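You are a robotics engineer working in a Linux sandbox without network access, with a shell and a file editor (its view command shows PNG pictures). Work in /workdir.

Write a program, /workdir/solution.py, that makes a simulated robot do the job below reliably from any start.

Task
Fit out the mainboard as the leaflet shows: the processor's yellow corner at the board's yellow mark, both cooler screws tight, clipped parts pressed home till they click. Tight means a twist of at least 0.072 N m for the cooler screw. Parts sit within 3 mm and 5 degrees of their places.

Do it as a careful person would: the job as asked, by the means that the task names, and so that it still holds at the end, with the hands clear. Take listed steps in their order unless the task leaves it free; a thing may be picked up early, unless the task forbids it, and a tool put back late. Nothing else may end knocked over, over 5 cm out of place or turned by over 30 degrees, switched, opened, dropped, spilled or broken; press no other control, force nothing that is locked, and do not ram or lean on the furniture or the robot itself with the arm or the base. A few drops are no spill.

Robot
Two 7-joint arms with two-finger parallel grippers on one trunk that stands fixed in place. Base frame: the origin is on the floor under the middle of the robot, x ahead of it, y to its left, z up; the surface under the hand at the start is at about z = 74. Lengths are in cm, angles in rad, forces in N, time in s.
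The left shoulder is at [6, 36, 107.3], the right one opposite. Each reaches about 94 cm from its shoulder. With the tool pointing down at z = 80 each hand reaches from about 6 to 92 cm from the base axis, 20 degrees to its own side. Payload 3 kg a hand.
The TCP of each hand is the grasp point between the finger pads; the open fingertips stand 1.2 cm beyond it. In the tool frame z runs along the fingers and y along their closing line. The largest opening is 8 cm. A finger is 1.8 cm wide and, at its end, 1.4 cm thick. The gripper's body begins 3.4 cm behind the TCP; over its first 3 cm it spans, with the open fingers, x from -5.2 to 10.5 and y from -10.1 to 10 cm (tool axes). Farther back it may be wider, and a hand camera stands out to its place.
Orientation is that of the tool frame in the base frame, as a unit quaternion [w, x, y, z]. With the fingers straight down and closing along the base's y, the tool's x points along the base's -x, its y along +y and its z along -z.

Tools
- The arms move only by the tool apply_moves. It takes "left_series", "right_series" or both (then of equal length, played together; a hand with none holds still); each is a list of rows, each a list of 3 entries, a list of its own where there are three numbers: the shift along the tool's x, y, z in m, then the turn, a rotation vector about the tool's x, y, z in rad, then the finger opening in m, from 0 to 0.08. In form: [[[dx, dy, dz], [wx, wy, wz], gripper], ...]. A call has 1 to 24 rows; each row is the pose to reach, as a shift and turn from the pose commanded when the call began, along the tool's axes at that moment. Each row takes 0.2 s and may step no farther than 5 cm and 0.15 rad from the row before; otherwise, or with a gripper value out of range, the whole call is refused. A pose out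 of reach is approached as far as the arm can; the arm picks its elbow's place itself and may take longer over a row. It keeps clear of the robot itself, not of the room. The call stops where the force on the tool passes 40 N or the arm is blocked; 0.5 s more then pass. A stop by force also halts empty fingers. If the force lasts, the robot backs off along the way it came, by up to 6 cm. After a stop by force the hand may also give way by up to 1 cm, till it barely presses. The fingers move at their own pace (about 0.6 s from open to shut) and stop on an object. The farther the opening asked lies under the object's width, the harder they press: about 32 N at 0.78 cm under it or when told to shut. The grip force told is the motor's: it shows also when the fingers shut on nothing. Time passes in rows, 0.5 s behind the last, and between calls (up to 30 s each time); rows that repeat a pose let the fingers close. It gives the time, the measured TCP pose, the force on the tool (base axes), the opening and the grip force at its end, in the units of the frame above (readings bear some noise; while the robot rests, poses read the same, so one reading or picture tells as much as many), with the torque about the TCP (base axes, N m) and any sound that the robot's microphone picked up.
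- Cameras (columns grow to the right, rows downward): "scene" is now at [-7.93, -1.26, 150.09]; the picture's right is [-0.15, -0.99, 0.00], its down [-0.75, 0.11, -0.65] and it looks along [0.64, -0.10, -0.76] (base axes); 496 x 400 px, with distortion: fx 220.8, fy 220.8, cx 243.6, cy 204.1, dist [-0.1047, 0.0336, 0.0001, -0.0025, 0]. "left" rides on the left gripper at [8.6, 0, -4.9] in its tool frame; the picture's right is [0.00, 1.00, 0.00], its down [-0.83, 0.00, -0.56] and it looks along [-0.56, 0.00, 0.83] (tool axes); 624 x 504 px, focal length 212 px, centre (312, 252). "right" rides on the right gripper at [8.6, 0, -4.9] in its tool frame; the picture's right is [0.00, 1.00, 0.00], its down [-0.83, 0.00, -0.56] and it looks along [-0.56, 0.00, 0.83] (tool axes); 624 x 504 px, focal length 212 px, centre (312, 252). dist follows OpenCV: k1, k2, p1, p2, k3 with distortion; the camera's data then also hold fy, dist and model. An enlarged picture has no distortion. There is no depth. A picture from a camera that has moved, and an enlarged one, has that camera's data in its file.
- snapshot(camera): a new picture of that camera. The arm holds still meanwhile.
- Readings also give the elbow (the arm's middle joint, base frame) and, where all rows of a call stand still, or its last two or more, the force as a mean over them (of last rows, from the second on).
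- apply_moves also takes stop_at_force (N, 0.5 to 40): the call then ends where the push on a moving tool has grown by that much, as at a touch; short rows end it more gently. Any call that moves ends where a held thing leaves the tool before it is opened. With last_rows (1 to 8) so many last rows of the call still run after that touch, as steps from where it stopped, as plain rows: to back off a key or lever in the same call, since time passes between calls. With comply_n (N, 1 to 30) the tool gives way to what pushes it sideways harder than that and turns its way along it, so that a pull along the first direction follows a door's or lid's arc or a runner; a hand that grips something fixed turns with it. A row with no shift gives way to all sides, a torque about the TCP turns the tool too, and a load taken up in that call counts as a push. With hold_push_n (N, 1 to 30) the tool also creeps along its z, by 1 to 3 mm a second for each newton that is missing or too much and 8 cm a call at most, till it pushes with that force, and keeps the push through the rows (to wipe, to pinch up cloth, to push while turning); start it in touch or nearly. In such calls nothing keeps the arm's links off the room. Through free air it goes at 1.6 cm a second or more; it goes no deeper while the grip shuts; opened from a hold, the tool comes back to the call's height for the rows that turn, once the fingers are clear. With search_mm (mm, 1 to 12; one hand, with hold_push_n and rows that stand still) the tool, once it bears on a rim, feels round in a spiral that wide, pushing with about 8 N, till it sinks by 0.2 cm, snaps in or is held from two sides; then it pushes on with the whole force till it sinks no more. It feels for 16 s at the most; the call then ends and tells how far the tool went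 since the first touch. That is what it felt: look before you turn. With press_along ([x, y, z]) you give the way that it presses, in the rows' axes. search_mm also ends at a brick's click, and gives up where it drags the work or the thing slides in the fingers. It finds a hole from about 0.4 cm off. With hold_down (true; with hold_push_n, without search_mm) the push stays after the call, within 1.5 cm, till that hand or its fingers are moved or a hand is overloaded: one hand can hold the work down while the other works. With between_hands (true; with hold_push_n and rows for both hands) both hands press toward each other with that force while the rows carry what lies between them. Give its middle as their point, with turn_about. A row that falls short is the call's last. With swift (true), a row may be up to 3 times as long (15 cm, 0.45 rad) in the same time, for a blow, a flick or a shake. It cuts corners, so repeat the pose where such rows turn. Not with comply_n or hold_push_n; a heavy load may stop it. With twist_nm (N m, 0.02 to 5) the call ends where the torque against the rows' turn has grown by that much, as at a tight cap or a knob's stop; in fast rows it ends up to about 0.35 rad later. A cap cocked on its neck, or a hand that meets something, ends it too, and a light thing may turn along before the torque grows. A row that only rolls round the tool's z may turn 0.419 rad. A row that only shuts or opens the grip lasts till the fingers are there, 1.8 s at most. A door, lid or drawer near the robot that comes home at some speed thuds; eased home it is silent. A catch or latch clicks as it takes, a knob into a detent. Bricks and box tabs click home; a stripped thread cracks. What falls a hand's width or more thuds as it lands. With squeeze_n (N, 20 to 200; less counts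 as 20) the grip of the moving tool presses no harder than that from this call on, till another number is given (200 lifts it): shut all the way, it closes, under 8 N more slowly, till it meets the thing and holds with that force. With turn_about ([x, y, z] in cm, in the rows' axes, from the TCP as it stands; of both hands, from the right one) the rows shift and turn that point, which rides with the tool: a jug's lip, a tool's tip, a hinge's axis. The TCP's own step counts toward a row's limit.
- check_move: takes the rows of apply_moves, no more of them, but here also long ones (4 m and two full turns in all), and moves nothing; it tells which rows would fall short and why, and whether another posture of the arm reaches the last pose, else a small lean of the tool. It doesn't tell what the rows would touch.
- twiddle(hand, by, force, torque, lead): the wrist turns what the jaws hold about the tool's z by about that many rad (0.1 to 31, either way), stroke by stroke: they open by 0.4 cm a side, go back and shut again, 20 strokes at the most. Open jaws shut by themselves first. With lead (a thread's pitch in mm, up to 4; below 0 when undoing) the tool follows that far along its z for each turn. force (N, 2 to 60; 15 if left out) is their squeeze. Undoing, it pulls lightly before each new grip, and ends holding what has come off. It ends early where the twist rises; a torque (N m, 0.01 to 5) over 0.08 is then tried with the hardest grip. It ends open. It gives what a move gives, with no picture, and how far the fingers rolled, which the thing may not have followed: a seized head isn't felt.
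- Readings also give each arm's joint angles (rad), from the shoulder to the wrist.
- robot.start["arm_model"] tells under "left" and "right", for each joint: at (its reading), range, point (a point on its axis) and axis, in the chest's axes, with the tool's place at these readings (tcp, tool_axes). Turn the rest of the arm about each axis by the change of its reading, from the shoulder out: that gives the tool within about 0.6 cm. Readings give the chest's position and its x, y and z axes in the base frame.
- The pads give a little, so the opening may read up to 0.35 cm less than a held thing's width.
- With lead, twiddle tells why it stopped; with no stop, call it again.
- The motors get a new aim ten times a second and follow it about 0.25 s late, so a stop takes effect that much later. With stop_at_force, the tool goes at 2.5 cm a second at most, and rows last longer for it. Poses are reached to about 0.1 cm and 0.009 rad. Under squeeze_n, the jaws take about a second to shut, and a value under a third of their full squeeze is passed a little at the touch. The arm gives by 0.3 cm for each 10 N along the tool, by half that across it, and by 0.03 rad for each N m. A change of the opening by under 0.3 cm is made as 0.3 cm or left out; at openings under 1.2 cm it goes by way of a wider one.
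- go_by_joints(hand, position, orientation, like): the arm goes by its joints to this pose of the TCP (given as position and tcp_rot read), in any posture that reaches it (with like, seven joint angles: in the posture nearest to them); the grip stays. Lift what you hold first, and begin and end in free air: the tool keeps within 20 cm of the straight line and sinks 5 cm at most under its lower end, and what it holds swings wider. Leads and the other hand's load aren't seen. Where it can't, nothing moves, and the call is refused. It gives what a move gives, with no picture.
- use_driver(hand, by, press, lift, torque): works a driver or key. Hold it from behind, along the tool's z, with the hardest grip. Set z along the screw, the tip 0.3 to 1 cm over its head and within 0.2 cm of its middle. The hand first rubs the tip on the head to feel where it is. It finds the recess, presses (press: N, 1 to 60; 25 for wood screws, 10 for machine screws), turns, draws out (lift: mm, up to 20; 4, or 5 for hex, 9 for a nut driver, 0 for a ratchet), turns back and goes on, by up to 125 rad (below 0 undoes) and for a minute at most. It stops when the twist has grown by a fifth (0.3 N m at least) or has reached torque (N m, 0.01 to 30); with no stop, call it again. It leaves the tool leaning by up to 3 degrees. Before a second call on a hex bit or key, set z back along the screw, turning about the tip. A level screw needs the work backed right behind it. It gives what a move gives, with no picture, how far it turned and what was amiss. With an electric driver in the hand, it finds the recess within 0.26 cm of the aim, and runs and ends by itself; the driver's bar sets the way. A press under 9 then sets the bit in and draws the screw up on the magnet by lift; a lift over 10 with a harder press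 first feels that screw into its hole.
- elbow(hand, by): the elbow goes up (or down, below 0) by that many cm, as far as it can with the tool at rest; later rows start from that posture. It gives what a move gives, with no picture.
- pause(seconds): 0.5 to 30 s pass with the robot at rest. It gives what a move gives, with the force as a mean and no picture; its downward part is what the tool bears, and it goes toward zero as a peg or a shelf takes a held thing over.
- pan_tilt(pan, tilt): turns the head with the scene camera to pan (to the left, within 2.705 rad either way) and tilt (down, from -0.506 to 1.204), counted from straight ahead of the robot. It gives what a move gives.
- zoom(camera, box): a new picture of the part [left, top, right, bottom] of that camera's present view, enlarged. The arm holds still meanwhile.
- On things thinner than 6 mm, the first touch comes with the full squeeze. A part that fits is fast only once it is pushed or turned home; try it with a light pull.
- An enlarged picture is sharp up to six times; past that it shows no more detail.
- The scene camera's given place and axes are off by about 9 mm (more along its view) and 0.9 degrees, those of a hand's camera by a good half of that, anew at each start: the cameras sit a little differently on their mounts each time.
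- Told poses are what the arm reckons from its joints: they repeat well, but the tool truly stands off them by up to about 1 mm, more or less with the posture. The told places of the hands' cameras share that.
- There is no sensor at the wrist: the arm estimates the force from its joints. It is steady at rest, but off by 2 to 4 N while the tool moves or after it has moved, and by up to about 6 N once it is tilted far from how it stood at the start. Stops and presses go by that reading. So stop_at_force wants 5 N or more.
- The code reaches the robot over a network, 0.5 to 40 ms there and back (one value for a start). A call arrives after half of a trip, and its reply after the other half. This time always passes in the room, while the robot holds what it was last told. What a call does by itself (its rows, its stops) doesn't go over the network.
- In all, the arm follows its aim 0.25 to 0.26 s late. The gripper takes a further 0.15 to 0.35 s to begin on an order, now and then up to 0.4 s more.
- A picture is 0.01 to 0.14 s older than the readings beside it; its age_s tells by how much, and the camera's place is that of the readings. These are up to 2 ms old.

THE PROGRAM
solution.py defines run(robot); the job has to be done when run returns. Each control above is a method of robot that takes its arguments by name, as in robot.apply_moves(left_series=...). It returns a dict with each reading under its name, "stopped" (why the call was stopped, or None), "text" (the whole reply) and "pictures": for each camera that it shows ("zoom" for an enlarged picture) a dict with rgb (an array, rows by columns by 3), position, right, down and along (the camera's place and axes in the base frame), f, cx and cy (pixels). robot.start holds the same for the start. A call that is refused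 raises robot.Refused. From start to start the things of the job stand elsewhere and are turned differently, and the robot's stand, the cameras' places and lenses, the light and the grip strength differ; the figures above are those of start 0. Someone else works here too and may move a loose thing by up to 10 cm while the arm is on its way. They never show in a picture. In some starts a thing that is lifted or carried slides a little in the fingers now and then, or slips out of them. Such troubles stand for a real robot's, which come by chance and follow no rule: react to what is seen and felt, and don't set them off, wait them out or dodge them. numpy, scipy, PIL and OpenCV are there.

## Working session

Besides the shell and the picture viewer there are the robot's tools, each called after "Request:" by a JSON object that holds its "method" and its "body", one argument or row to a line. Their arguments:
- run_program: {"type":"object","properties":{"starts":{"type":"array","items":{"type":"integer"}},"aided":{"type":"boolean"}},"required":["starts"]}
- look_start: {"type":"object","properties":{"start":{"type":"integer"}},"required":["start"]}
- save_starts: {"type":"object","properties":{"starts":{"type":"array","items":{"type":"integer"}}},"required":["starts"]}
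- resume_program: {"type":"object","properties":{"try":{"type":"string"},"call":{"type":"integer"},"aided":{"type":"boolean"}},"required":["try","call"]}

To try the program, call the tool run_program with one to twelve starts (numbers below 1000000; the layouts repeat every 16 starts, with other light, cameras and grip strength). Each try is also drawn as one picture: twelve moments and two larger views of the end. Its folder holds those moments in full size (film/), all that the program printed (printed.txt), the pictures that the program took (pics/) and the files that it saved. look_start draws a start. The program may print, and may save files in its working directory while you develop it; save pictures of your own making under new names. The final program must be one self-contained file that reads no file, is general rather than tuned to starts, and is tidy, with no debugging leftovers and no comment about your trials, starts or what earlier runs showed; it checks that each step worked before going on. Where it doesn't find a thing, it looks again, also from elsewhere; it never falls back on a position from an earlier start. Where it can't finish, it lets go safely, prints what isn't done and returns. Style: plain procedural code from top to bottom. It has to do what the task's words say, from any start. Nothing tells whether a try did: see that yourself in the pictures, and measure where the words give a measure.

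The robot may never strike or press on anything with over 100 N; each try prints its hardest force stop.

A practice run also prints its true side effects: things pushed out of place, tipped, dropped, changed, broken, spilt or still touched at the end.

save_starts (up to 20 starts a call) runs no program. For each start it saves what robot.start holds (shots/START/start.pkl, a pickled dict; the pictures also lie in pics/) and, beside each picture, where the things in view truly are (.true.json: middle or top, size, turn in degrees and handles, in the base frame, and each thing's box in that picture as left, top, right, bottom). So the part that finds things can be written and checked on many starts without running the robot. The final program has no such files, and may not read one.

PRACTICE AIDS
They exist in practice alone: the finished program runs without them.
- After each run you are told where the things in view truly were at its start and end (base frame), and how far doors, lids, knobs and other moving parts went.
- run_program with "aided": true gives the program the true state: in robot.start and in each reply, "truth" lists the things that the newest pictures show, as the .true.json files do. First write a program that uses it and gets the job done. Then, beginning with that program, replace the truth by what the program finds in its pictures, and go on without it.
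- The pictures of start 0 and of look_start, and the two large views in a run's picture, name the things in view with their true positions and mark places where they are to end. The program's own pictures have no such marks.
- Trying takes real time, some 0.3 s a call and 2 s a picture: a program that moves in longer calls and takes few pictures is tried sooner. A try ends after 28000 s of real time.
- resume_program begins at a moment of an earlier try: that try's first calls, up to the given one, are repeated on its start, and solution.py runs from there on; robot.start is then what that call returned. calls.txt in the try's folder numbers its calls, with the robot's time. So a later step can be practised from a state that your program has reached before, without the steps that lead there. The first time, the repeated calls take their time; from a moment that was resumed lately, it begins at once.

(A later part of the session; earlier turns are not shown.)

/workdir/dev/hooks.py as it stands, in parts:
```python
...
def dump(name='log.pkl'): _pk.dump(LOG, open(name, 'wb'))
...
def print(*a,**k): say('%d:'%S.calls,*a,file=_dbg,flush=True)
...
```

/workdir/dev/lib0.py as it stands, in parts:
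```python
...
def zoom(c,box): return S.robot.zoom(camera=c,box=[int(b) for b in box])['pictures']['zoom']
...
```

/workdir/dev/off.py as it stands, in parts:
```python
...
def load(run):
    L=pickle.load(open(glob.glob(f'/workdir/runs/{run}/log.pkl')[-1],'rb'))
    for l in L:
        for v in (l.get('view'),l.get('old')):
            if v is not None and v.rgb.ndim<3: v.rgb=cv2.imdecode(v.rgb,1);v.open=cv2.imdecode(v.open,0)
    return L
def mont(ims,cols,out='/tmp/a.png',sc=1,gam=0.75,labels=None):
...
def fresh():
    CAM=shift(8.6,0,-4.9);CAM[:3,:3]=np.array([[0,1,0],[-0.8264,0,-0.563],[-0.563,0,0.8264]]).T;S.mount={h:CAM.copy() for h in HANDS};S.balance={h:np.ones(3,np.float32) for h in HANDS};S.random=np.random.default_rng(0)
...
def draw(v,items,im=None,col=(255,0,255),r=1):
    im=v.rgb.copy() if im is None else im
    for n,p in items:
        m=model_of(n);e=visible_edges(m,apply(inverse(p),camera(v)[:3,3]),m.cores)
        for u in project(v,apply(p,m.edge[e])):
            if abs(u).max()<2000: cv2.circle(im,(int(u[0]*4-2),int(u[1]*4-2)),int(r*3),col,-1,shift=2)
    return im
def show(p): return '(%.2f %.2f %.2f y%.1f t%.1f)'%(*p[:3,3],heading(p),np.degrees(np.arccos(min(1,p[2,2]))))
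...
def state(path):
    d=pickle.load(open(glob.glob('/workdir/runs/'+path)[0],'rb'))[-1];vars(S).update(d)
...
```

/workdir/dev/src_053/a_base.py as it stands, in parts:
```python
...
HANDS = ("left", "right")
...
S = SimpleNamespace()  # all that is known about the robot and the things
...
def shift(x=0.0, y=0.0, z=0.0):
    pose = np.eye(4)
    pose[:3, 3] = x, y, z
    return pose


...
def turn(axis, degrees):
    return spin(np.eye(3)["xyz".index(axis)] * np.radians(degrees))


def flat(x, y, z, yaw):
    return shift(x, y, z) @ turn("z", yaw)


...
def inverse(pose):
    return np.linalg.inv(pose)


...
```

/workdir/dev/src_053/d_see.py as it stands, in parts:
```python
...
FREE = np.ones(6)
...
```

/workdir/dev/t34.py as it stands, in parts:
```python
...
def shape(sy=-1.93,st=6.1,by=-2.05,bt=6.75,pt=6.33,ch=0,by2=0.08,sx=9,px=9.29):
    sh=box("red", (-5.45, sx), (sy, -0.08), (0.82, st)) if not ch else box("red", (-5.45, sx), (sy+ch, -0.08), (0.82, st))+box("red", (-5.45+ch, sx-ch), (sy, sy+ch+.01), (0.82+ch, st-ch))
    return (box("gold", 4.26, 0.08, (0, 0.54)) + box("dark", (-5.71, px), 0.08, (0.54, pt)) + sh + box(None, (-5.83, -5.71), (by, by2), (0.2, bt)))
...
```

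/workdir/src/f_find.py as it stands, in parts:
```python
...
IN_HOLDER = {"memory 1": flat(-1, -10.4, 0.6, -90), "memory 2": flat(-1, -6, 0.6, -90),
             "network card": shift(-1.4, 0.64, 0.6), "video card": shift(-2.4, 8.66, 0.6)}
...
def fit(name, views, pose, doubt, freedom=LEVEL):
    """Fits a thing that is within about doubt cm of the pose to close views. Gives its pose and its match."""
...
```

View /tmp/a.png

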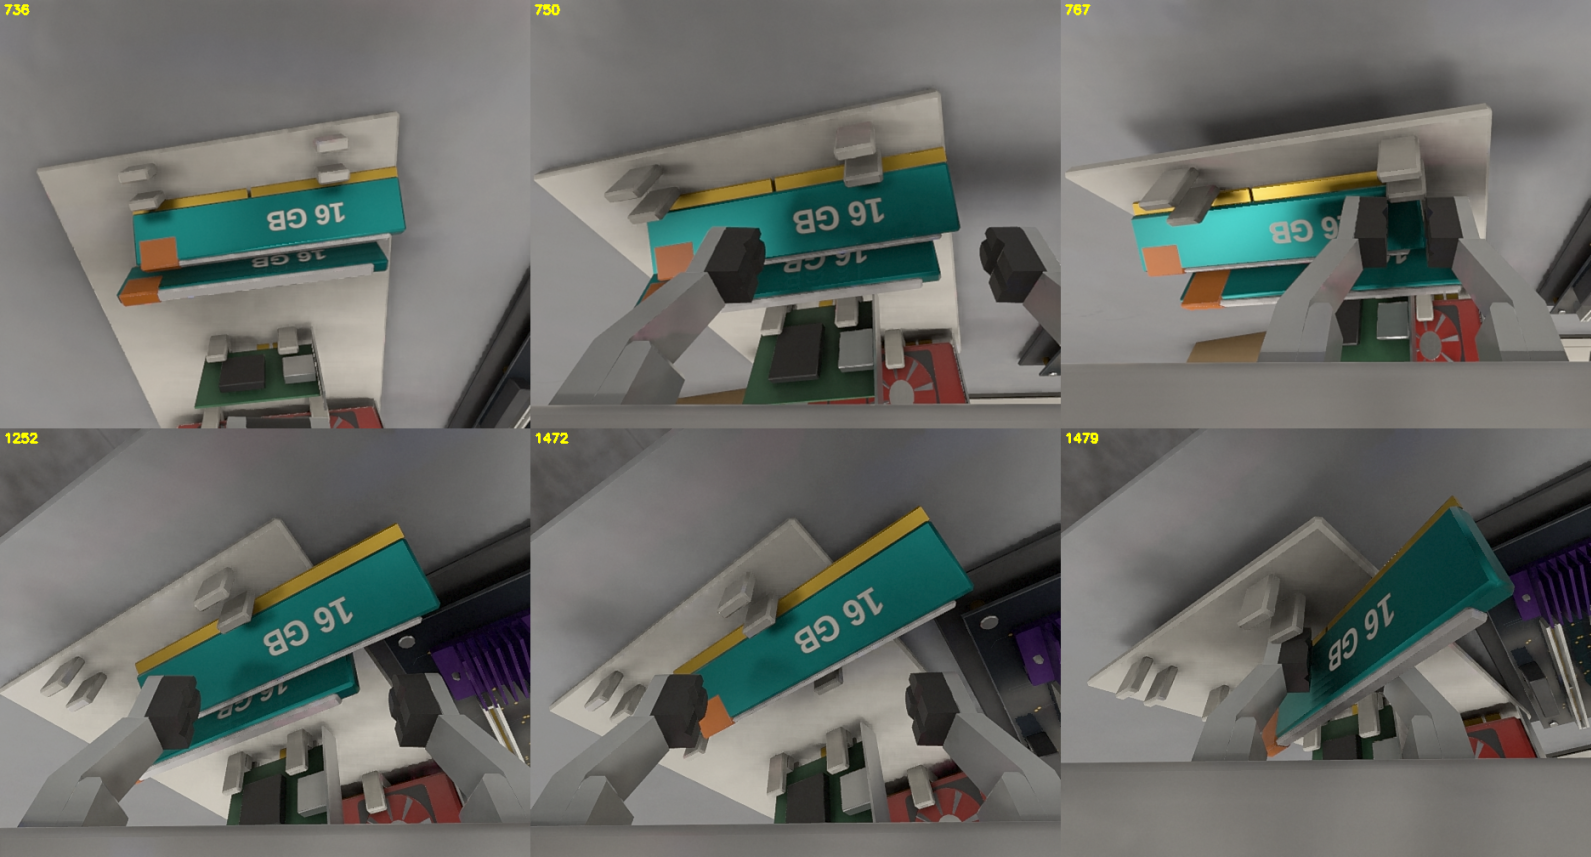

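```bash
cd /workdir; for s in 057_start336 057_start337 058_start342 058_start347 058_start350; do echo $s $(stat -c %y runs/$s/solution.py | cut -c12-19) $(ls -tr runs/$s/pics | head -1 | xargs -I{} stat -c %y runs/$s/pics/{} | cut -c12-19) $(ls -t runs/$s/pics | head -1 | xargs -I{} stat -c %y runs/$s/pics/{} | cut -c12-19); done; nproc; grep -n -i -A14 "holder" src/b_models.py | head -90; cat dev/build.py dev/e13.py dev/e16.py; cat src/c2_clear.py
```

```text
057_start336 02:36:20 00:00:00 00:00:00
057_start337 02:36:20 00:00:00 00:00:00
058_start342 03:38:04 00:00:00 00:00:00
058_start347 03:38:04 00:00:00 00:00:00
058_start350 03:38:19 00:00:00 00:00:00
2
80:    "holder": (
81-        box("white", 8.77, 11.75, (0, 0.58))
82-        + at(box("white", 0.6, 0.23, (0.58, 2.8)), (-4, 4), (6.35, 9))
83-        + at(box("white", 0.5, 0.9, (0.58, 1.4)), (-4, 4), 7.5)
84-        + at(box("white", 0.6, 0.23, (0.58, 2.8)), (-2.4, 2), (-0.35, 1.05))
85-        + at(box("white", 0.65, 0.23, (0.58, 2.2)), (-5.4, 3.4), (-11.02, -9.78, -6.62, -5.38))),
86-    "leaflet": box("paper", (0, 0.3), 21, (0, 30)),
87-    "stand": (box("wood", 9.5, 3.5, (0, 6.9), 0.4) + at(spot(None, 0.45, 6.9), 4.2, 0)
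88-              + at(rod("blue", 1.35, 9.5, 19.4), -4.2, 0)),
89-    "driver": (rod(None, 0.08, 0, 0.7) + rod(None, 0.3, 0.7, 9.3) + rod("dark", 1.4, 9.3, 11.5)
90-               + box("red", 0.4, (-3.05, 0), (9.8, 10.55)) + box("orange", 2.1, 2.1, (11.5, 21.7), 0.6)
91-               + at(box("dark", 0.015, 1.28, (12.57, 18.97)), (-2.1, 2.1), 0)),
92-}
93-
94-# The gold dots that are printed on the board, in tenths of a mm.
import sys,glob
def source():
    s=''.join(open(f).read() for f in sorted(glob.glob('/workdir/src/*.py')))
    return s.replace('@DOTS@',open('/workdir/dev/dots.txt').read())
if __name__=='__main__':
    s=source()
    if sys.argv[1:]==['final']: s=''.join(l for l in s.splitlines(True) if '#dbg' not in l)
    else:
        for a in sys.argv[1:]: s+=open(f'/workdir/dev/{a}.py').read()
    open('/workdir/solution.py','w').write(s)
    compile(s,'solution.py','exec')
# drop campaign: every named part is let fall once at a random point of its carry
_rng=np.random.default_rng(int(_tm.time()*1000)%100000);_due={};_travel0=travel;_pick0=pick;MAX_TROUBLES=99
def let_fall(hand,rest_):
    name=S.held[hand][0];print('DROP',name,show(held_pose(hand)))
    S.opening[hand]=min(8,width(hand)+1.2)
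    call('apply_moves',**{hand+'_series':rows(hand,(list(rest_)+[rest_[-1]]*4)[:4])});review_aim(hand,0)
    move(hand,raised(tool(hand),3)) if not check_none(hand) else 0
def check_none(hand):
    h=S.held[hand];S.held[hand]=None;move(hand,tool(hand)@shift(z=-3));set_fingers(hand,0);S.lost[h[0]]=S.dropped;S.things.pop(h[0],None)
    raise Trouble('DROPPED '+h[0])
def travel(hand,goal,alone=True):
    name=S.held[hand] and S.held[hand][0]
    if name and _due.get(name):
        _due[name]-=1
        if not _due[name]:
            if alone: park(other_hand(hand))
            way=route(hand,S.aim[hand],goal,all_but(hand))
            if way:
                k=min(len(way)-1,int(_rng.uniform(0.1,1.1)*len(way)))
                if k: follow(hand,way[:k])
                S.dropped=way[min(k+1,len(way)-1)]@S.held[hand][1]
                let_fall(hand,way[k:])
    return _travel0(hand,goal,alone)
_ts0=trouble_seen;_cnt={}
def trouble_seen(t):
    _cnt.setdefault(S.now,[]).append('%d %s'%(S.calls,str(t)[-42:]));checkpoint('trouble') if 'DROPPED' not in str(t) else 0
    if len(_cnt[S.now])>=8: raise Enough

_left={};_bring0=bring_over;_top0=shows_top;_force=set()
def bring_over(hand,seat,height):
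    n=S.held[hand][0]
    if _left.get(n): _left[n]-=1;_due[n]=1
    return _bring0(hand,seat,height)
def shows_top(name,view,pose):
    r=_top0(name,view,pose)
    if name in _force: _force.discard(name);print('FORCED flip',r);return False
    return r
def campaign(robot,names,drops,flips=()):
    start_up(robot);S.now='ready';get_ready()
    for name in names:
        if name in SCREWS+('fan',) and 'cooler' not in S.seats or name=='cooler' and 'processor' not in S.seats: continue
        S.now=name;_left[name]=drops.get(name,0);c=S.calls
        if name in flips: _force.add(name);S.lost[name]=S.things.pop(name)
        try: install(name)
        except (Enough,Trouble): pass
        T=_cnt.get(name,[]);U=[t for t in T if 'DROPPED' not in t]
        if name not in S.seats or U: say(name,'OK' if name in S.seats else 'FAILED',c,len(T)-len(U),U[:3])
        checkpoint(name)
        if any(S.held.values()): clear_hands()
    clear_hands();say(S.calls,'done',len(S.seats))

# cards only, one drop each, anywhere on the carry
_U=_rng.uniform
def trouble_seen(t):
    c=_cnt.setdefault(S.now,[]);c.append('%d %s'%(S.calls,str(t)[-42:]));checkpoint('trouble') if 'DROPPED' not in str(t) else 0
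    if len(c)>=7 or sum('not to be seen' in x for x in c)>=2: raise Enough
@guarded
def run(robot): campaign(robot,CARDS,dict.fromkeys(CARDS,1))

# ---------------------------------------------------------------- keeping clear

def hand_boxes(opening):
    """The fingers, the gripper and its camera in the tool's frame, as poses and half sizes."""
    parts = []
    for side in (-1, 1):
        for half, thick, z in ((0.9, 1.45, (-0.6, 1.2)), (1.05, 2.0, (-1.4, -0.6)), (1.05, 2.7, (-3.4, -1.4))):
            parts += at(box(None, half, thick / 2, z), 0, side * (opening + thick) / 2)
    parts += (box(None, 3.15, 10.15, (-10.5, -3.4)) + box(None, (-5.3, -3), 1.8, (-10, -4.2))
              + box(None, (6.5, 10.6), 1.6, (-9, -3.4)) + box(None, (3, 6.5), 1.8, (-10.5, -6))
              + box(None, 5, 5, (-21, -10.5)))
    return np.array([shift(*part[1]) for part in parts]), np.array([part[2] for part in parts])


def boxes_of(name):
    return placed(model_of(name).boxes, S.things[name])


def obstacles(*left_out):
    held = [load[0] for load in S.held.values() if load]
    return joined(placed(hand_boxes(8), shift(z=-100)),
                  *[boxes_of(name) for name in S.things if name not in left_out and name not in held])


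def gaps(poses, own, others, floor=TABLE):
    """For each pose, the least gap of the boxes that it carries to the others and the table, up to 3 cm."""
    if len(poses) > 500:
        return np.concatenate([gaps(half, own, others, floor) for half in np.array_split(poses, 2)])
    moved = np.asarray(poses)[:, None] @ own[0]
    reach = (np.abs(moved[..., :3, :3]) @ own[1][..., None])[..., 0]
    least = np.minimum((moved[..., 2, 3] - reach[..., 2]).min(1) - floor, 3)
    other_reach = (np.abs(others[0][:, :3, :3]) @ others[1][..., None])[..., 0]
    near = np.ones(moved.shape[:2] + (len(other_reach),), bool)
    for k in range(3):
        near &= np.abs(moved[..., k, 3, None] - others[0][:, k, 3]) < reach[..., k, None] + other_reach[:, k] + 3
    pairs = np.argwhere(near)
    for first in range(0, len(pairs), 20000):
        pose, mine, other = pairs[first:first + 20000].T
        a, b = moved[pose, mine, :3, :3].transpose(0, 2, 1), others[0][other, :3, :3].transpose(0, 2, 1)
        axes = unit(np.concatenate([a, b, np.cross(a[:, :, None], b[:, None]).reshape(-1, 9, 3)], 1))
        apart_ = np.abs(axes @ (moved[pose, mine, :3, 3] - others[0][other, :3, 3])[..., None])
        apart_ -= np.abs(axes @ a.transpose(0, 2, 1)) @ own[1][mine, :, None]
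        apart_ -= np.abs(axes @ b.transpose(0, 2, 1)) @ others[1][other, :, None]
        apart_[np.linalg.norm(axes, axis=2) < 0.5] = -np.inf
        np.minimum.at(least, pose, apart_.max((1, 2)))
    return least


def arm_gaps(hand, angles):
    """The least gap of the wrist and the forearm to the things."""
    points = forward(hand, angles)[1]
    cube = (np.eye(4)[None], np.full((1, 3), 6.5))
    places = [shift(*(p[5] + share * (p[3] - p[5]))) for p in points for share in (0, 0.3, 0.6)]
    return gaps(places, cube, obstacles()).reshape(-1, 3).min(1)


def carried(hand):
    """The boxes of the hand and of what it holds, in the tool's frame."""
    boxes = hand_boxes(S.opening[hand] if not S.held[hand] else width(hand))
    if S.held[hand]:
        model, grip = model_of(S.held[hand][0]), S.held[hand][1]
        outline = model.boxes if len(model.boxes[0]) < 8 else (shift(*model.middle)[None], model.half[None])
        boxes = joined(boxes, placed(outline, grip))
    return boxes
```

```bash
cd /workdir && cat dev/hooks.py; sed -n 1,265p src/f_find.py | grep -n -A45 "^def take_stock"; grep -n -A50 "^def refine" src/d_see.py; cat src/e_look.py
```

```text
# ---- dev hooks
import pickle as _pk, time as _tm, os as _os, glob as _gl, traceback as _tb
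np.set_printoptions(precision=3, suppress=True, linewidth=170)
LOG = []
S.calls = 0
def dump(name='log.pkl'): _pk.dump(LOG, open(name, 'wb'))
def show(p): return '(%.2f %.2f %.2f y%.1f t%.1f)'%(*p[:3,3],heading(p),np.degrees(np.arccos(max(-1,min(1,p[2,2])))))
def six(p): return '[%.2f %.2f %.2f | %.1f %.1f %.1f]'%(*p[:3,3],*np.degrees(rotation_vector(p)))
def _plain(v): return SimpleNamespace(**{**vars(v),'maps':[],'rgb':cv2.imencode('.jpg',v.rgb,[1,96])[1],'open':cv2.imencode('.png',v.open)[1]})
def keep(tag,v,**kw):
    LOG.append(dict(tag=tag,view=_plain(v),mount=dict(S.mount),balance=dict(S.balance),things=dict(S.things),held=dict(S.held),call=S.calls,table_edge=getattr(S,"table_edge",30),truth=getattr(S,"truth",None),**kw));return v
def checkpoint(tag):
    d={k:v for k,v in vars(S).items() if k not in ('robot','models','reading')}
    d['before']=[]
    _pk.dump((tag,S.reading['time_s'],S.reading['left_position'],S.reading['right_position'],d),open('state_%s_%d.pkl'%(tag.replace(' ','_'),S.calls),'wb'));print('CHECKPOINT',tag,S.calls,S.reading['time_s'],'cpu %.0f'%_tm.process_time(),'MB',__import__('resource').getrusage(0).ru_maxrss//1024)
def restore(robot,path):
    tag,t,l,r,d=_pk.load(open(_gl.glob('/workdir/runs/'+path)[0],'rb'))
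    S.sounds,S.seats,S.lost,S.tight,S.tried,S.doubt,S.in_stand='',{},{},[],[],False,IN_STAND
    vars(S).update(d);S.robot=robot;S.reading=robot.start;S.models={}
    print('RESTORED',tag,t,robot.start['time_s'],l,robot.start['left_position'])
say=print
_dbg=open('debug.txt','w')
def print(*a,**k): say('%d:'%S.calls,*a,file=_dbg,flush=True)
def brief(r,args):
    h=[x for x in HANDS if x+'_series' in args or args.get('hand')==x]
    return ' '.join('%s f%s tq%s w%.2f g%.0f'%(x[0],r[x+'_force'],r[x+'_wrist_torque'],r[x+'_grip_width'],r[x+'_gripper_force']) for x in h).replace(', ',',')+' | '+'|'.join(l.replace('the force on the tool changed by as much as was asked; the commanded pose now lies on the row\'s line, as far along as the tool got','FORCE') for l in r['text'].split('\n') if not l.startswith(('left_','right_','chest','head pan','time_s','left joints','right joints')))
class Enough(Exception): pass
S.troubles=0;MAX_TROUBLES=10
def trouble_seen(t):
    say(S.calls,t);S.troubles+=1
    if S.troubles>=MAX_TROUBLES: raise Enough
def guarded(f):
    def run(robot):
        try: f(robot)
        except Enough: say('enough')
        except Exception: say(S.calls,_tb.format_exc()[-500:]);print(_tb.format_exc())
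        finally: dump()
    return run
run=guarded(run)
_TN={'board':'bare mainboard','processor':'processor','frame':'socket frame','cooler':'processor cooler','tall sink':'tall regulator heat sink','low sink':'low regulator heat sink','chipset sink':'chipset heat sink','drive sink':'drive heat sink','screw':'cooler screw','fan':'cooler fan','memory':'memory stick','video card':'video card','network card':'network card'}
_seen={};_call0=call
def call(name,**a):
    r=_call0(name,**a)
    T=r.get('truth')
    if T and name=='zoom':
        T=[t for t in (T['things'] if isinstance(T,dict) else T) if 'centre' in t and 'yaw' in t]
        S.truth=T
        for h in HANDS:
            if S.held[h]:
                n,g=S.held[h];k=n.rstrip(' 12');p=tool(h)@g;m=apply(p,model_of(n).middle)
                c=[t for t in T if t['name']==_TN.get(k) or (k=='driver' and 'electric' in t['name'] and 'stand' not in t['name'])]
                if c:
                    t=min(c,key=lambda t:np.linalg.norm(t['centre']-m))
                    print('TRUE held',n,'off(tool)',(tool(h)[:3,:3].T@(t['centre']-m)).round(2),'in tool',apply(inverse(tool(h)),t['centre']).round(2),'yaw',t['yaw'],'tilt',t['tilt'],'belief',show(p))
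        hn=[_TN.get(x[0].rstrip(' 12')) for x in S.held.values() if x]
        for t in T:
            if t['name'] in hn: continue
            old=_seen.setdefault(t['name'],[]);c=np.array([*t['centre'],t['yaw']/10,t['tilt']/10])
            if old and min(abs(c-o).max() for o in old)>0.35 and (len(old)>1 or t['name'] not in('cooler screw','memory stick')): print('TRUE moved',t['name'],t['centre'],t['yaw'],t['tilt'],'first',old[0])
            if not old or min(abs(c-o).max() for o in old)>0.35: old.append(c)
    return r
184:def take_stock(views):
185-    """Gives each thing the place where it most likely is."""
186-    for name in ("stand", "holder", "leaflet", "video card", "block", "rest", "frame", "low sink", "tall sink",
187-                 "drive sink", "chipset sink", "fan", "cooler"):
188-        if name == "holder":
189-            find_holder(views)
190-            continue
191-        region = {"video card": lambda: (middle_of("holder"), 28),
192-                  "leaflet": lambda: (middle_of("board") + [35, 0, 0], 28)}.get(name, tuple)()
193-        poses, scores = search(name, blanked(views, known(name, "holder" if name == "video card" else "")), *region)
194-        print(name, np.round(scores[:3], 2), show(poses[0]))  #dbg
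195-        if not len(poses):
196-            raise Trouble(f"the {name} is not to be seen")
197-        S.things[name] = poses[0]
198-        if name == "stand":
199-            poses = np.array([poses[0], poses[0] @ turn("z", 180)])
200-            S.things[name] = poses[likeness("driver", views, poses @ IN_STAND, 0.4).argmax()]
201-            S.things["driver"] = S.things[name] @ IN_STAND
202-    S.things["processor"] = raised(S.things["rest"], 1.5)
203-
204-
205-def renew(name, views):
206-    """Notes the thing's new place if the views show it to have moved; tells whether they do."""
207-    old, radius = S.things[name], model_of(name).radius
208-    alike = [other for other in known(name) if other[:-1] == name[:-1]]
209-    poses = search(name, blanked(views, ["board", "leaflet"] + alike), middle_of(name), 12 + radius)[0]
210-    if not len(poses):
211-        return False
212-    new = poses[0] @ turn("z", 180 * (name == "stand" and apart(old, poses[0])[1] > 90))
213-    if np.diff(likeness(name, views, np.array([old, new]), 0.05 * radius)) < 0.35:
214-        return False
215-    print("moved", name, show(old), show(new))  #dbg
216-    S.things[name] = new
217-    return True
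218-
219-
220-def renew_stock():
221-    """Surveys the table for loose things that have moved. Gives the views."""
222-    views = survey()
223-    for name in known("board", "leaflet", *SCREWS, *S.seats):
224-        renew(name, views)
225-    S.doubt = False
226-    return views
227-
228-
229-def survey():
257:def refine(name, views, pose, prior, spread, pivot, others=None, reach=0.15):
258-    """Fits the thing's edges to the pictures. Gives the pose and the share of its edges that were found.
259-
260-    The pose may leave the prior by about the spread, along and about the pivot's axes.
261-    """
262-    model = model_of(name)
263-    images = [cv2.GaussianBlur(view.rgb.astype(np.float32), (0, 0), 0.8) for view in views]
264-    seen = []
265-    for view in views:
266-        eye = camera(view)[:3, 3]
267-        chosen = np.flatnonzero(visible_edges(model, apply(inverse(pose), eye), model.cores))
268-        points = apply(pose, model.edge[chosen])
269-        clear = in_picture(view, project(view, points), 6) & (points[:, 2] > TABLE - 0.1)
270-        hiding = fingers_in(view)
271-        seen.append(chosen[clear & ~covered(points, eye, joined(hiding, others) if others else hiding)])
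272-    if sum(map(len, seen)) < 20:
273-        return pose, 0.0
274-    for stage in reach * np.array([1, 0.7, 0.5, 0.35, 0.25, 0.25]):
275-        slopes, misses, weights, limits = [], [], [], []
276-        for view, image, chosen in zip(views, images, seen):
277-            if len(chosen) == 0:
278-                continue
279-            points = apply(pose, model.edge[chosen])
280-            spots = project(view, points)
281-            along = unit(project(view, apply(pose, model.edge[chosen] + 0.01 * model.tangent[chosen])) - spots)
282-            normals = along[:, ::-1] * [1, -1]
283-            scale = sharpness(view, points.mean(0))
284-            span = np.ceil(max(2.5, stage * scale) * 2) / 2
285-            offsets, contrast = find_edges(image, spots, normals, span)
286-            slope = np.column_stack([((project(view, points + 0.001 * axis) - spots) * normals).sum(1) * 1000
287-                                     for axis in pivot[:3, :3].T])
288-            slopes.append(np.hstack([slope, np.cross(apply(inverse(pivot), points), slope)]))
289-            misses.append(offsets)
290-            weights.append(np.minimum(contrast / 10, 1) * (contrast > 2.2))
291-            limits.append(np.tile([span / 4, max(1.2, 0.025 * scale)], (len(chosen), 1)))
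292-        slopes, misses, weights, limits = map(np.concatenate, (slopes, misses, weights, limits))
293-        away = six_of(inverse(pivot) @ pose @ inverse(prior) @ pivot)
294-        firmness = np.diag(max(10, len(misses) / 25) / np.square(spread))
295-        step = np.zeros(6)
296-        for _ in range(8):
297-            weighted = slopes.T * weights / (1 + ((misses - slopes @ step) / limits[:, 0]) ** 2)
298-            step = np.linalg.solve(weighted @ slopes + firmness, weighted @ misses - firmness @ away)
299-        pose = pivot @ nudge(step) @ inverse(pivot) @ pose
300-    found = (np.abs(misses - slopes @ step) < limits[:, 1]) & (weights > 0)
301-    ways = np.abs(model.tangent[np.concatenate(seen)]).argmax(1)
302-    return pose, float(np.average(found, weights=np.bincount(ways)[ways] ** -0.5))  # a rare direction tells more
303-
304-
305-# ---------------------------------------------------------------- the board's dots
306-
307-def gold_dots(view, board):

# ---------------------------------------------------------------- looking

def photograph(hand, target, half):
    """An enlarged picture that shows half cm all round the target."""
    rest()
    plain = S.plain[hand]
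    size = np.array(plain.rgb.shape[1::-1])
    local = apply(inverse(tool(hand) @ S.mount[hand]), target)
    span = size * np.clip(half * plain.f * np.linalg.norm(local) / max(local[2], 1) ** 2 / size[1], 1 / 14, 0.499)
    middle = np.clip(pixels(plain, local), span, size - span)
    reply = call("zoom", camera=hand, box=np.round(np.append(middle - span, middle + span)).astype(int).tolist())
    return as_view(hand, reply["pictures"]["zoom"])


def view_pose(hand, target, distance, yaw, lean, ahead):
    """The tool's pose whose camera sees the target from this distance, ahead degrees off the tool's z."""
    rotation = turn("z", yaw) @ turn("y", -lean) @ DOWN
    eye = target - distance * apply(rotation @ turn("y", -ahead), [0, 0, 1])
    return shift(*(eye - apply(rotation, S.mount[hand][:3, 3]))) @ rotation


def view_poses(hand, target, distance, around, lean, name):
    """Poses in reach that see the target, turned by about around degrees from the usual one; the best first.

    If a thing is named, those are preferred from which no other thing hides it.
    """
    options = [(abs(more) / 40 + abs(leaning - lean) / 20 + abs(ahead - 18) / 18 + 4 * (farther - 1),
                view_pose(hand, target, distance * farther, outward(hand, target) + around + more, leaning, ahead))
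               for more in (0, -25, 25, -50, 50, -80, 80) for leaning in {lean, -20, 0, 15, 30}
               for ahead in (4, 18, 32) for farther in (1, 1.3, 1.7)]
    costs, poses = map(np.array, zip(*options))
    if name:
        points = target + CORNERS * [0.3, 0.3, 0.1] + [0, 0, 0.2]
        eyes = np.repeat((poses @ S.mount[hand])[:, :3, 3], 8, 0)
        costs += 5 * covered(np.tile(points, (len(poses), 1)), eyes, obstacles(name)).reshape(-1, 8).mean(1)
    poses = poses[np.argsort(costs, kind="stable")]
    angles, room = postures(hand, poses)
    return poses[(room > 0.15) & (gaps(poses, carried(hand), obstacles()) > 2) & (arm_gaps(hand, angles) > 1)]


def look_at(target, distance, half, around=0, lean=0, hands=HANDS, name=None):
    """Looks at the target with the nearest hand that is free and gets there."""
    for hand in sorted(hands, key=lambda hand: np.linalg.norm(shoulder(hand) - target)):
        for pose in [] if S.held[hand] else view_poses(hand, target, distance, around * side_of(hand), lean, name)[:4]:
            try:
                travel(hand, pose)
                return photograph(hand, target, half)
            except NoWay:
                continue
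    raise NoWay("no camera can be brought near")


def start_up(robot):
    S.robot, S.reading, S.models, S.things = robot, robot.start, {}, {}
    S.sounds, S.seats, S.lost, S.tight, S.tried, S.doubt = "", {}, {}, [], {}, False
    S.random, S.in_stand, S.before, S.rejected = np.random.default_rng(0), IN_STAND, [], []
    S.arms, S.chest = robot.start["arm_model"], shift(*robot.start["chest position"])
    S.chest[:3, :3] = np.transpose(robot.start["chest axes"])
    S.opening, S.held = dict.fromkeys(HANDS, 8.0), dict.fromkeys(HANDS)
    S.aim, S.resting, S.mount = {hand: tool(hand) for hand in HANDS}, True, {}
    S.balance = {hand: np.ones(3, np.float32) for hand in HANDS}
    S.plain = {hand: as_view(hand, robot.start["pictures"][hand]) for hand in HANDS}
    for hand in HANDS:
        picture = robot.start["pictures"][hand]
        told = shift(*picture["position"])
        told[:3, :3] = Rotation.from_matrix(np.transpose([picture[k] for k in ("right", "down", "along")])).as_matrix()
        S.mount[hand] = inverse(tool(hand)) @ told
```

```bash
cd /workdir && cat dev/off.py; sed -n 1,32p src/b_models.py; grep -n -B1 -A32 "^def find_holder" src/f_find.py; grep -n -i "IN_HOLDER" src/*.py; grep -n -A22 "^def as_view" src/d_see.py; grep -n -A22 "^def fit" src/*.py
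```

```text
import sys,pickle,glob,time
sys.path.insert(0,'/workdir/dev')
from build import source
exec(compile(source(),'SRC','exec'))
np.set_printoptions(precision=3,suppress=True,linewidth=170)
def load(run):
    L=pickle.load(open(glob.glob(f'/workdir/runs/{run}/log.pkl')[-1],'rb'))
    for l in L:
        for v in (l.get('view'),l.get('old')):
            if v is not None and v.rgb.ndim<3: v.rgb=cv2.imdecode(v.rgb,1);v.open=cv2.imdecode(v.open,0)
    return L
def mont(ims,cols,out='/tmp/a.png',sc=1,gam=0.75,labels=None):
    h=max(i.shape[0] for i in ims);w=max(i.shape[1] for i in ims)
    rows=(len(ims)+cols-1)//cols
    M=np.zeros((rows*h,cols*w,3),np.uint8)
    for i,im in enumerate(ims):
        im=(255*(np.clip(im,0,255)/255.)**gam).astype(np.uint8).copy()
        if im.ndim==2: im=np.dstack([im]*3)
        if labels: cv2.putText(im,str(labels[i]),(4,24),0,0.55/sc,(255,255,0),2)
        M[(i//cols)*h:(i//cols)*h+im.shape[0],(i%cols)*w:(i%cols)*w+im.shape[1]]=im
    if sc!=1: M=cv2.resize(M,None,fx=sc,fy=sc,interpolation=cv2.INTER_AREA)
    cv2.imwrite(out,M[...,::-1])
def oldview(l):
    T=l.get('tool')
    if T is None: T=shift(*l['pose'][0]);T[:3,:3]=l['pose'][1]
    q=Rotation.from_matrix(T[:3,:3]).as_quat();h=l['hand']
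    S.reading={h+'_tcp_rot':[q[3],*q[:3]],h+'_position':T[:3,3],h+'_grip_width':l.get('g',8)}
    v=as_view(h,l['cam']);v.tag=l['tag'];v.truth=l.get('truth');return v
def fresh():
    CAM=shift(8.6,0,-4.9);CAM[:3,:3]=np.array([[0,1,0],[-0.8264,0,-0.563],[-0.563,0,0.8264]]).T;S.mount={h:CAM.copy() for h in HANDS};S.balance={h:np.ones(3,np.float32) for h in HANDS};S.random=np.random.default_rng(0)
S.models={};fresh()
def draw(v,items,im=None,col=(255,0,255),r=1):
    im=v.rgb.copy() if im is None else im
    for n,p in items:
        m=model_of(n);e=visible_edges(m,apply(inverse(p),camera(v)[:3,3]),m.cores)
        for u in project(v,apply(p,m.edge[e])):
            if abs(u).max()<2000: cv2.circle(im,(int(u[0]*4-2),int(u[1]*4-2)),int(r*3),col,-1,shift=2)
    return im
def show(p): return '(%.2f %.2f %.2f y%.1f t%.1f)'%(*p[:3,3],heading(p),np.degrees(np.arccos(min(1,p[2,2]))))
def six(p): return '[%.2f %.2f %.2f | %.1f %.1f %.1f]'%(*p[:3,3],*np.degrees(rotation_vector(p)))
def state(path):
    d=pickle.load(open(glob.glob('/workdir/runs/'+path)[0],'rb'))[-1];vars(S).update(d)
def ray(v,uv):
    c=camera(v);return c[:3,3],unit(c[:3,:3]@np.append((np.array(uv)-v.centre)/v.f,1))
def tri(*obs):
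    A=0;b=0
    for v,uv in obs:
        o,d=ray(v,uv);M=np.eye(3)-np.outer(d,d);A=A+M;b=b+M@o
    p=np.linalg.solve(A,b);return p,[np.linalg.norm(np.cross(p-ray(v,uv)[0],ray(v,uv)[1])).round(3) for v,uv in obs]
def fake(widths={}):
    S.reading={}
    for h in HANDS:
        T=S.aim[h];q=Rotation.from_matrix(T[:3,:3]).as_quat()
        S.reading.update({h+'_tcp_rot':[q[3],*q[:3]],h+'_position':T[:3,3],h+'_grip_width':widths.get(h,S.opening[h]),h+'_joint angles':postures(h,[T])[0][0]})
def why(hand,start,goal,others,n=12):
    own=carried(hand);ends=gaps([start,goal],own,others);print('ends',ends,'rooms',postures(hand,[start,goal])[1],'j7',postures(hand,[start,goal])[0][:,6])
    for k,way in enumerate(plain_ways(hand,start,goal)):
        fine=np.array([p for a,b in zip([start]+way,way) for p in line(a,b,1.5,4)])
        lee=[e+0.3*np.linalg.norm(fine[:,:2,3]-p[:2,3],axis=1)-0.15 for e,p in zip(ends,(start,goal))]
        g=gaps(fine,own,others)-np.minimum(np.min(lee,0),1.5);a,room=postures(hand,[start]+way)
        if k%3==0 and k<3*n: print(k,len(way),'top %.0f gap %.2f at %d/%d room %.2f at %d dj %.1f arm %.1f'%(fine[:,2,3].max(),g.min(),g.argmin(),len(g),room[2:].min(),room[2:].argmin(),np.abs(np.diff(a[:,6])).max(),arm_gaps(hand,a).min()))

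# ---------------------------------------------------------------- the things

FIN = 0.06  # half the thickness of a cooling fin


def box(colour, x, y, z, corner=0.0):
    """An upright box with rounded corners; a single number stands for the range -x to x."""
    low, high = np.transpose([r if isinstance(r, tuple) else (-r, r) for r in (x, y, z)])
    return [(colour, (low + high) / 2, (high - low) / 2, corner)]


def rod(colour, radius, bottom, top):
    return box(colour, radius, radius, (bottom, top), radius)


def spot(colour, radius, z):
    """A hole or a round patch in a top face."""
    return rod(colour, radius, z, z + 0.002)


def at(boxes, xs, ys):
    return [(colour, middle + [x, y, 0], half, corner) for x in np.atleast_1d(xs) for y in np.atleast_1d(ys)
            for colour, middle, half, corner in boxes]


def finned(colour, half_x, half_y, count, fins, top, holes):
    """A heat sink: a plate with two holes and a row of fins that run along y."""
    return (box(colour, half_x, half_y, (0, 0.3), 0.2) + at(spot(None, 0.18, 0.3), *holes)
            + at(box(colour, FIN, fins[1], (0.3, top)), np.linspace(-1, 1, count) * (fins[0] - FIN), 0))


154-
155:def find_holder(views):
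156-    """Finds the card holder by the memory sticks in it, and takes the cards to stand in their places."""
157-    sticks = search("memory", blanked(views, known()), count=64)[0]
158-    poses = np.concatenate([sticks @ inverse(IN_HOLDER[name]) for name in ("memory 1", "memory 2")])
159-    scores = likeness("holder", views, poses, 0.3)
160-    for name in ("memory 1", "memory 2", "network card"):
161-        scores += likeness(name, views, poses @ IN_HOLDER[name], 0.3)
162-    S.things["holder"] = climb("holder", views, poses[[scores.argmax()]], [0.2, 0.1])[0][0]
163-    for name in ("memory 1", "memory 2", "network card"):
164-        S.things[name] = S.things["holder"] @ IN_HOLDER[name]
165-
166-
167-def specks(views):
168-    """The places of small things that lie on the bare table, the clearest first."""
169-    found = []
170-    for view in blanked(views, known()):
171-        grey = np.log(cv2.GaussianBlur(view.rgb.astype(np.float32).mean(2), (0, 0), 0.8) + 8)
172-        rough = np.abs(grey - cv2.GaussianBlur(grey, (0, 0), 3)).clip(0, 0.15)
173-        speck = (cv2.GaussianBlur(rough, (0, 0), 4) - 1.7 * cv2.GaussianBlur(rough * view.open, (0, 0), 12))
174-        speck *= cv2.erode(view.open, np.ones((9, 9)), borderValue=0)
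175-        v, u = np.nonzero((speck == cv2.dilate(speck, np.ones((15, 15)))) & (speck > 0.004))
176-        found += zip(speck[v, u], on_level(view, np.column_stack([u, v]), TABLE + 0.4))
177-    places = []
178-    for _, place in sorted(found, key=lambda pair: -pair[0]):
179-        if S.table_edge + 2.5 < place[0] < 100 and all(np.linalg.norm(place - other) > 2 for other in places):
180-            places.append(place)
181-    return places
182-
183-
184-def take_stock(views):
185-    """Gives each thing the place where it most likely is."""
186-    for name in ("stand", "holder", "leaflet", "video card", "block", "rest", "frame", "low sink", "tall sink",
187-                 "drive sink", "chipset sink", "fan", "cooler"):
src/f_find.py:18:IN_HOLDER = {"memory 1": flat(-1, -10.4, 0.6, -90), "memory 2": flat(-1, -6, 0.6, -90),
src/f_find.py:21:CARDS, SCREWS = tuple(IN_HOLDER), ("screw 1", "screw 2")
src/f_find.py:158:    poses = np.concatenate([sticks @ inverse(IN_HOLDER[name]) for name in ("memory 1", "memory 2")])
src/f_find.py:161:        scores += likeness(name, views, poses @ IN_HOLDER[name], 0.3)
src/f_find.py:164:        S.things[name] = S.things["holder"] @ IN_HOLDER[name]
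4:def as_view(hand, picture):
5-    return SimpleNamespace(hand=hand, tool=tool(hand), width=width(hand), rgb=picture["rgb"], f=picture["f"],
6-                           centre=np.array([picture["cx"], picture["cy"]]), maps=[],
7-                           open=np.ones(picture["rgb"].shape[:2], np.uint8))
8-
9-
10-def camera(view):
11-    """The camera's pose; its z looks ahead."""
12-    return view.tool @ S.mount[view.hand]
13-
14-
15-def pixels(view, local):
16-    """The pixels of points that are given in the camera's frame."""
17-    return view.centre + view.f * local[..., :2] / np.maximum(local[..., 2:], 0.5)
18-
19-
20-def project(view, points):
21-    return pixels(view, apply(inverse(camera(view)), points))
22-
23-
24-def in_picture(view, spots, margin=0):
25-    return ((spots >= margin) & (spots < np.array(view.rgb.shape[1::-1]) - margin)).all(-1)
26-
src/f_find.py:256:def fit(name, views, pose, doubt, freedom=LEVEL):
src/f_find.py-257-    """Fits a thing that is within about doubt cm of the pose to close views. Gives its pose and its match."""
src/f_find.py-258-    model = model_of(name)
src/f_find.py-259-    blurs = blurs_for(name, views, apply(pose, model.middle), doubt)
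src/f_find.py-260-    starts = climb(name, views, jiggled(name, pose[None], 300, doubt, freedom)[0], blurs, freedom, count=8)[0][:3]
src/f_find.py-261-    spread = np.where(freedom, np.repeat([0.5, 0.5 / model.radius], 3), [0.02, 0.02, 0.04, 0.002, 0.002, 0.002])
src/f_find.py-262-    others = obstacles(name, "holder") if S.things else None
src/f_find.py-263-    fits = [refine(name, views, start, start, spread, shift(*apply(start, model.middle)), others, 3 * blurs[-1])
src/f_find.py-264-            for start in [pose, *starts]]
src/f_find.py-265-    return max(fits, key=lambda found: found[1] + 0.06 * (found is fits[0]))
```

```bash
cd /workdir && cp -r src dev/src_057 && ls runs/056*/state* | head -3 && cat > dev/t30.py <<'EOF'
exec(open('/workdir/dev/off.py').read())
import json
state('056*/state_stock*');fresh();S.models={}
def pic(run,n,w=8):
    j=json.load(open(f'/workdir/runs/{run}/pics/{n:03d}_zoom.json'));C=shift(*j['position']);C[:3,:3]=Rotation.from_matrix(np.transpose([j[k] for k in('right','down','along')])).as_matrix()
    rgb=cv2.imread(f'/workdir/runs/{run}/pics/{n:03d}_zoom.png')[...,::-1].copy()
    return SimpleNamespace(hand='right',tool=C@inverse(S.mount['right']),width=w,rgb=rgb,f=j['f'],centre=np.array([j['cx'],j['cy']]),maps=[],open=np.ones(rgb.shape[:2],np.uint8))
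R='058_start350'
if __name__=='__main__':
    S.things={};S.held=dict.fromkeys(HANDS);S.tried={};S.seats={}
    vs=[pic(R,736),pic(R,739)]
    H=flat(63.3,-31.85,74,-77)
    H,m=fit('holder',vs,H,.5);print(show(H),m)
    S.things={'holder':H,'memory 2':H@IN_HOLDER['memory 2'],'network card':H@IN_HOLDER['network card']}
    best=max((fit('memory 1',vs,H@shift(-.3,-9.5,.9)@turn('x',-a)@turn('z',-90),.5,FREE) for a in (35,50,65)),key=lambda f:f[1]);print(show(best[0]),best[1])
    ims=[draw(v,[('holder',H),('memory 1',best[0])]) for v in vs]
    vs=[pic(R,1459),pic(R,1462)];S.things={}
    cands=[fit('holder',vs,flat(x,y,74,a),.7) for x in (62,63.5) for y in (-23,-21.5,-20) for a in (-90,-97)]
    H2,m=max(cands,key=lambda f:f[1]);print(show(H2),m)
    S.things={'holder':H2,'network card':H2@IN_HOLDER['network card']}
    b2=max((fit('memory 1',vs,H2@shift(x,-9.5,.9)@turn('x',-a)@turn('z',-90),.6,FREE) for a in (35,55) for x in (-4,-5.5,-7)),key=lambda f:f[1]);print(show(b2[0]),b2[1])
    ims+=[draw(v,[('holder',H2),('memory 1',b2[0])]) for v in vs]
    pickle.dump((H,best[0],H2,b2[0]),open('/tmp/p350.pkl','wb'))
    mont(ims,2)
EOF
time python3 dev/t30.py
```

```text
runs/056_start185/state_stock_55.pkl
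runs/056_start187/state_stock_53.pkl
runs/056_start191/state_stock_57.pkl
(63.01 -31.70 73.99 y-77.1 t0.0) 0.4332635475053834
(53.63 -31.98 73.54 y-177.3 t63.4) 0.6350907572952762
(60.56 -25.56 73.99 y-82.0 t0.0) 0.47180332874403313
(50.82 -21.21 73.55 y-168.7 t47.2) 0.6110969862461724
real	0m6.237s
user	0m6.239s
sys	0m0.136s
```

View /tmp/a.png

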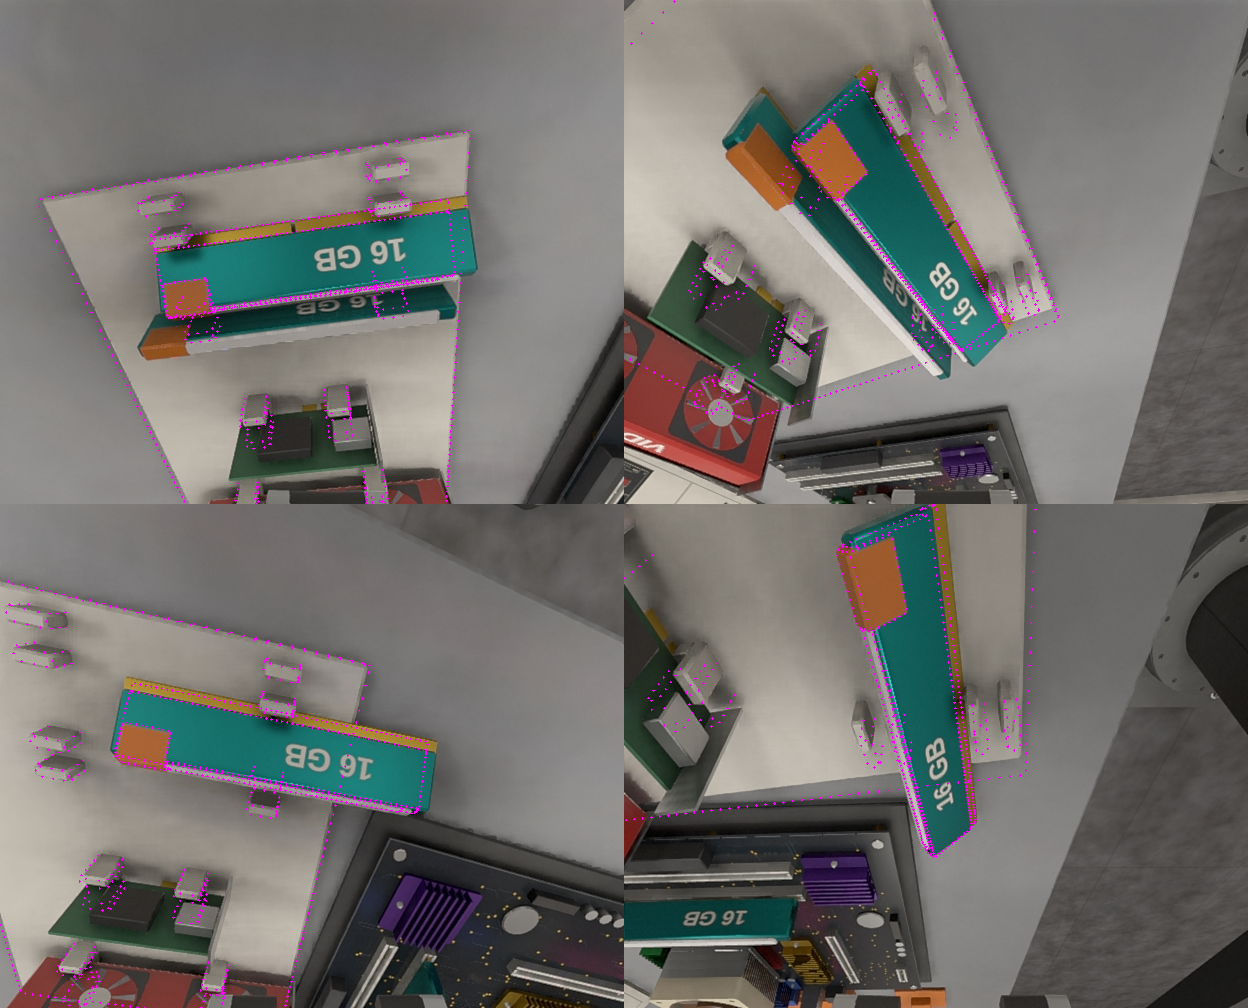

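```bash
cd /workdir && python3 - <<'EOF'
import glob,os,json,cv2,numpy as np
R='057_start337'
calls=[l.split() for l in open(f'/workdir/runs/{R}/calls.txt')]
z=[(int(c[0]),float(c[1])) for c in calls if c[3]=='zoom']
fs=sorted(int(os.path.basename(f).split('_')[0]) for f in glob.glob(f'/workdir/runs/{R}/pics/*zoom.png'))
ims=[]
for (c,t),f in zip(z,fs):
    j=json.load(open(f'/workdir/runs/{R}/pics/{f:03d}_zoom.json'))
    if 960<t<2750 and (j['position'][2]<89.5 or t<1080):
        im=cv2.resize(cv2.imread(f'/workdir/runs/{R}/pics/{f:03d}_zoom.png'),(250,202),interpolation=cv2.INTER_AREA);im=(255*(im/255.)**.75).astype(np.uint8);cv2.putText(im,f'{f} c{c} {t:.0f}s',(4,16),0,.45,(0,255,255),1);ims.append(im)
print(len(ims));ims=ims[:48];ims+=[ims[0]*0]*(-len(ims)%6)
cv2.imwrite('/tmp/a.png',np.vstack([np.hstack(ims[i:i+6]) for i in range(0,len(ims),6)]))
EOF
```

```text
50
```

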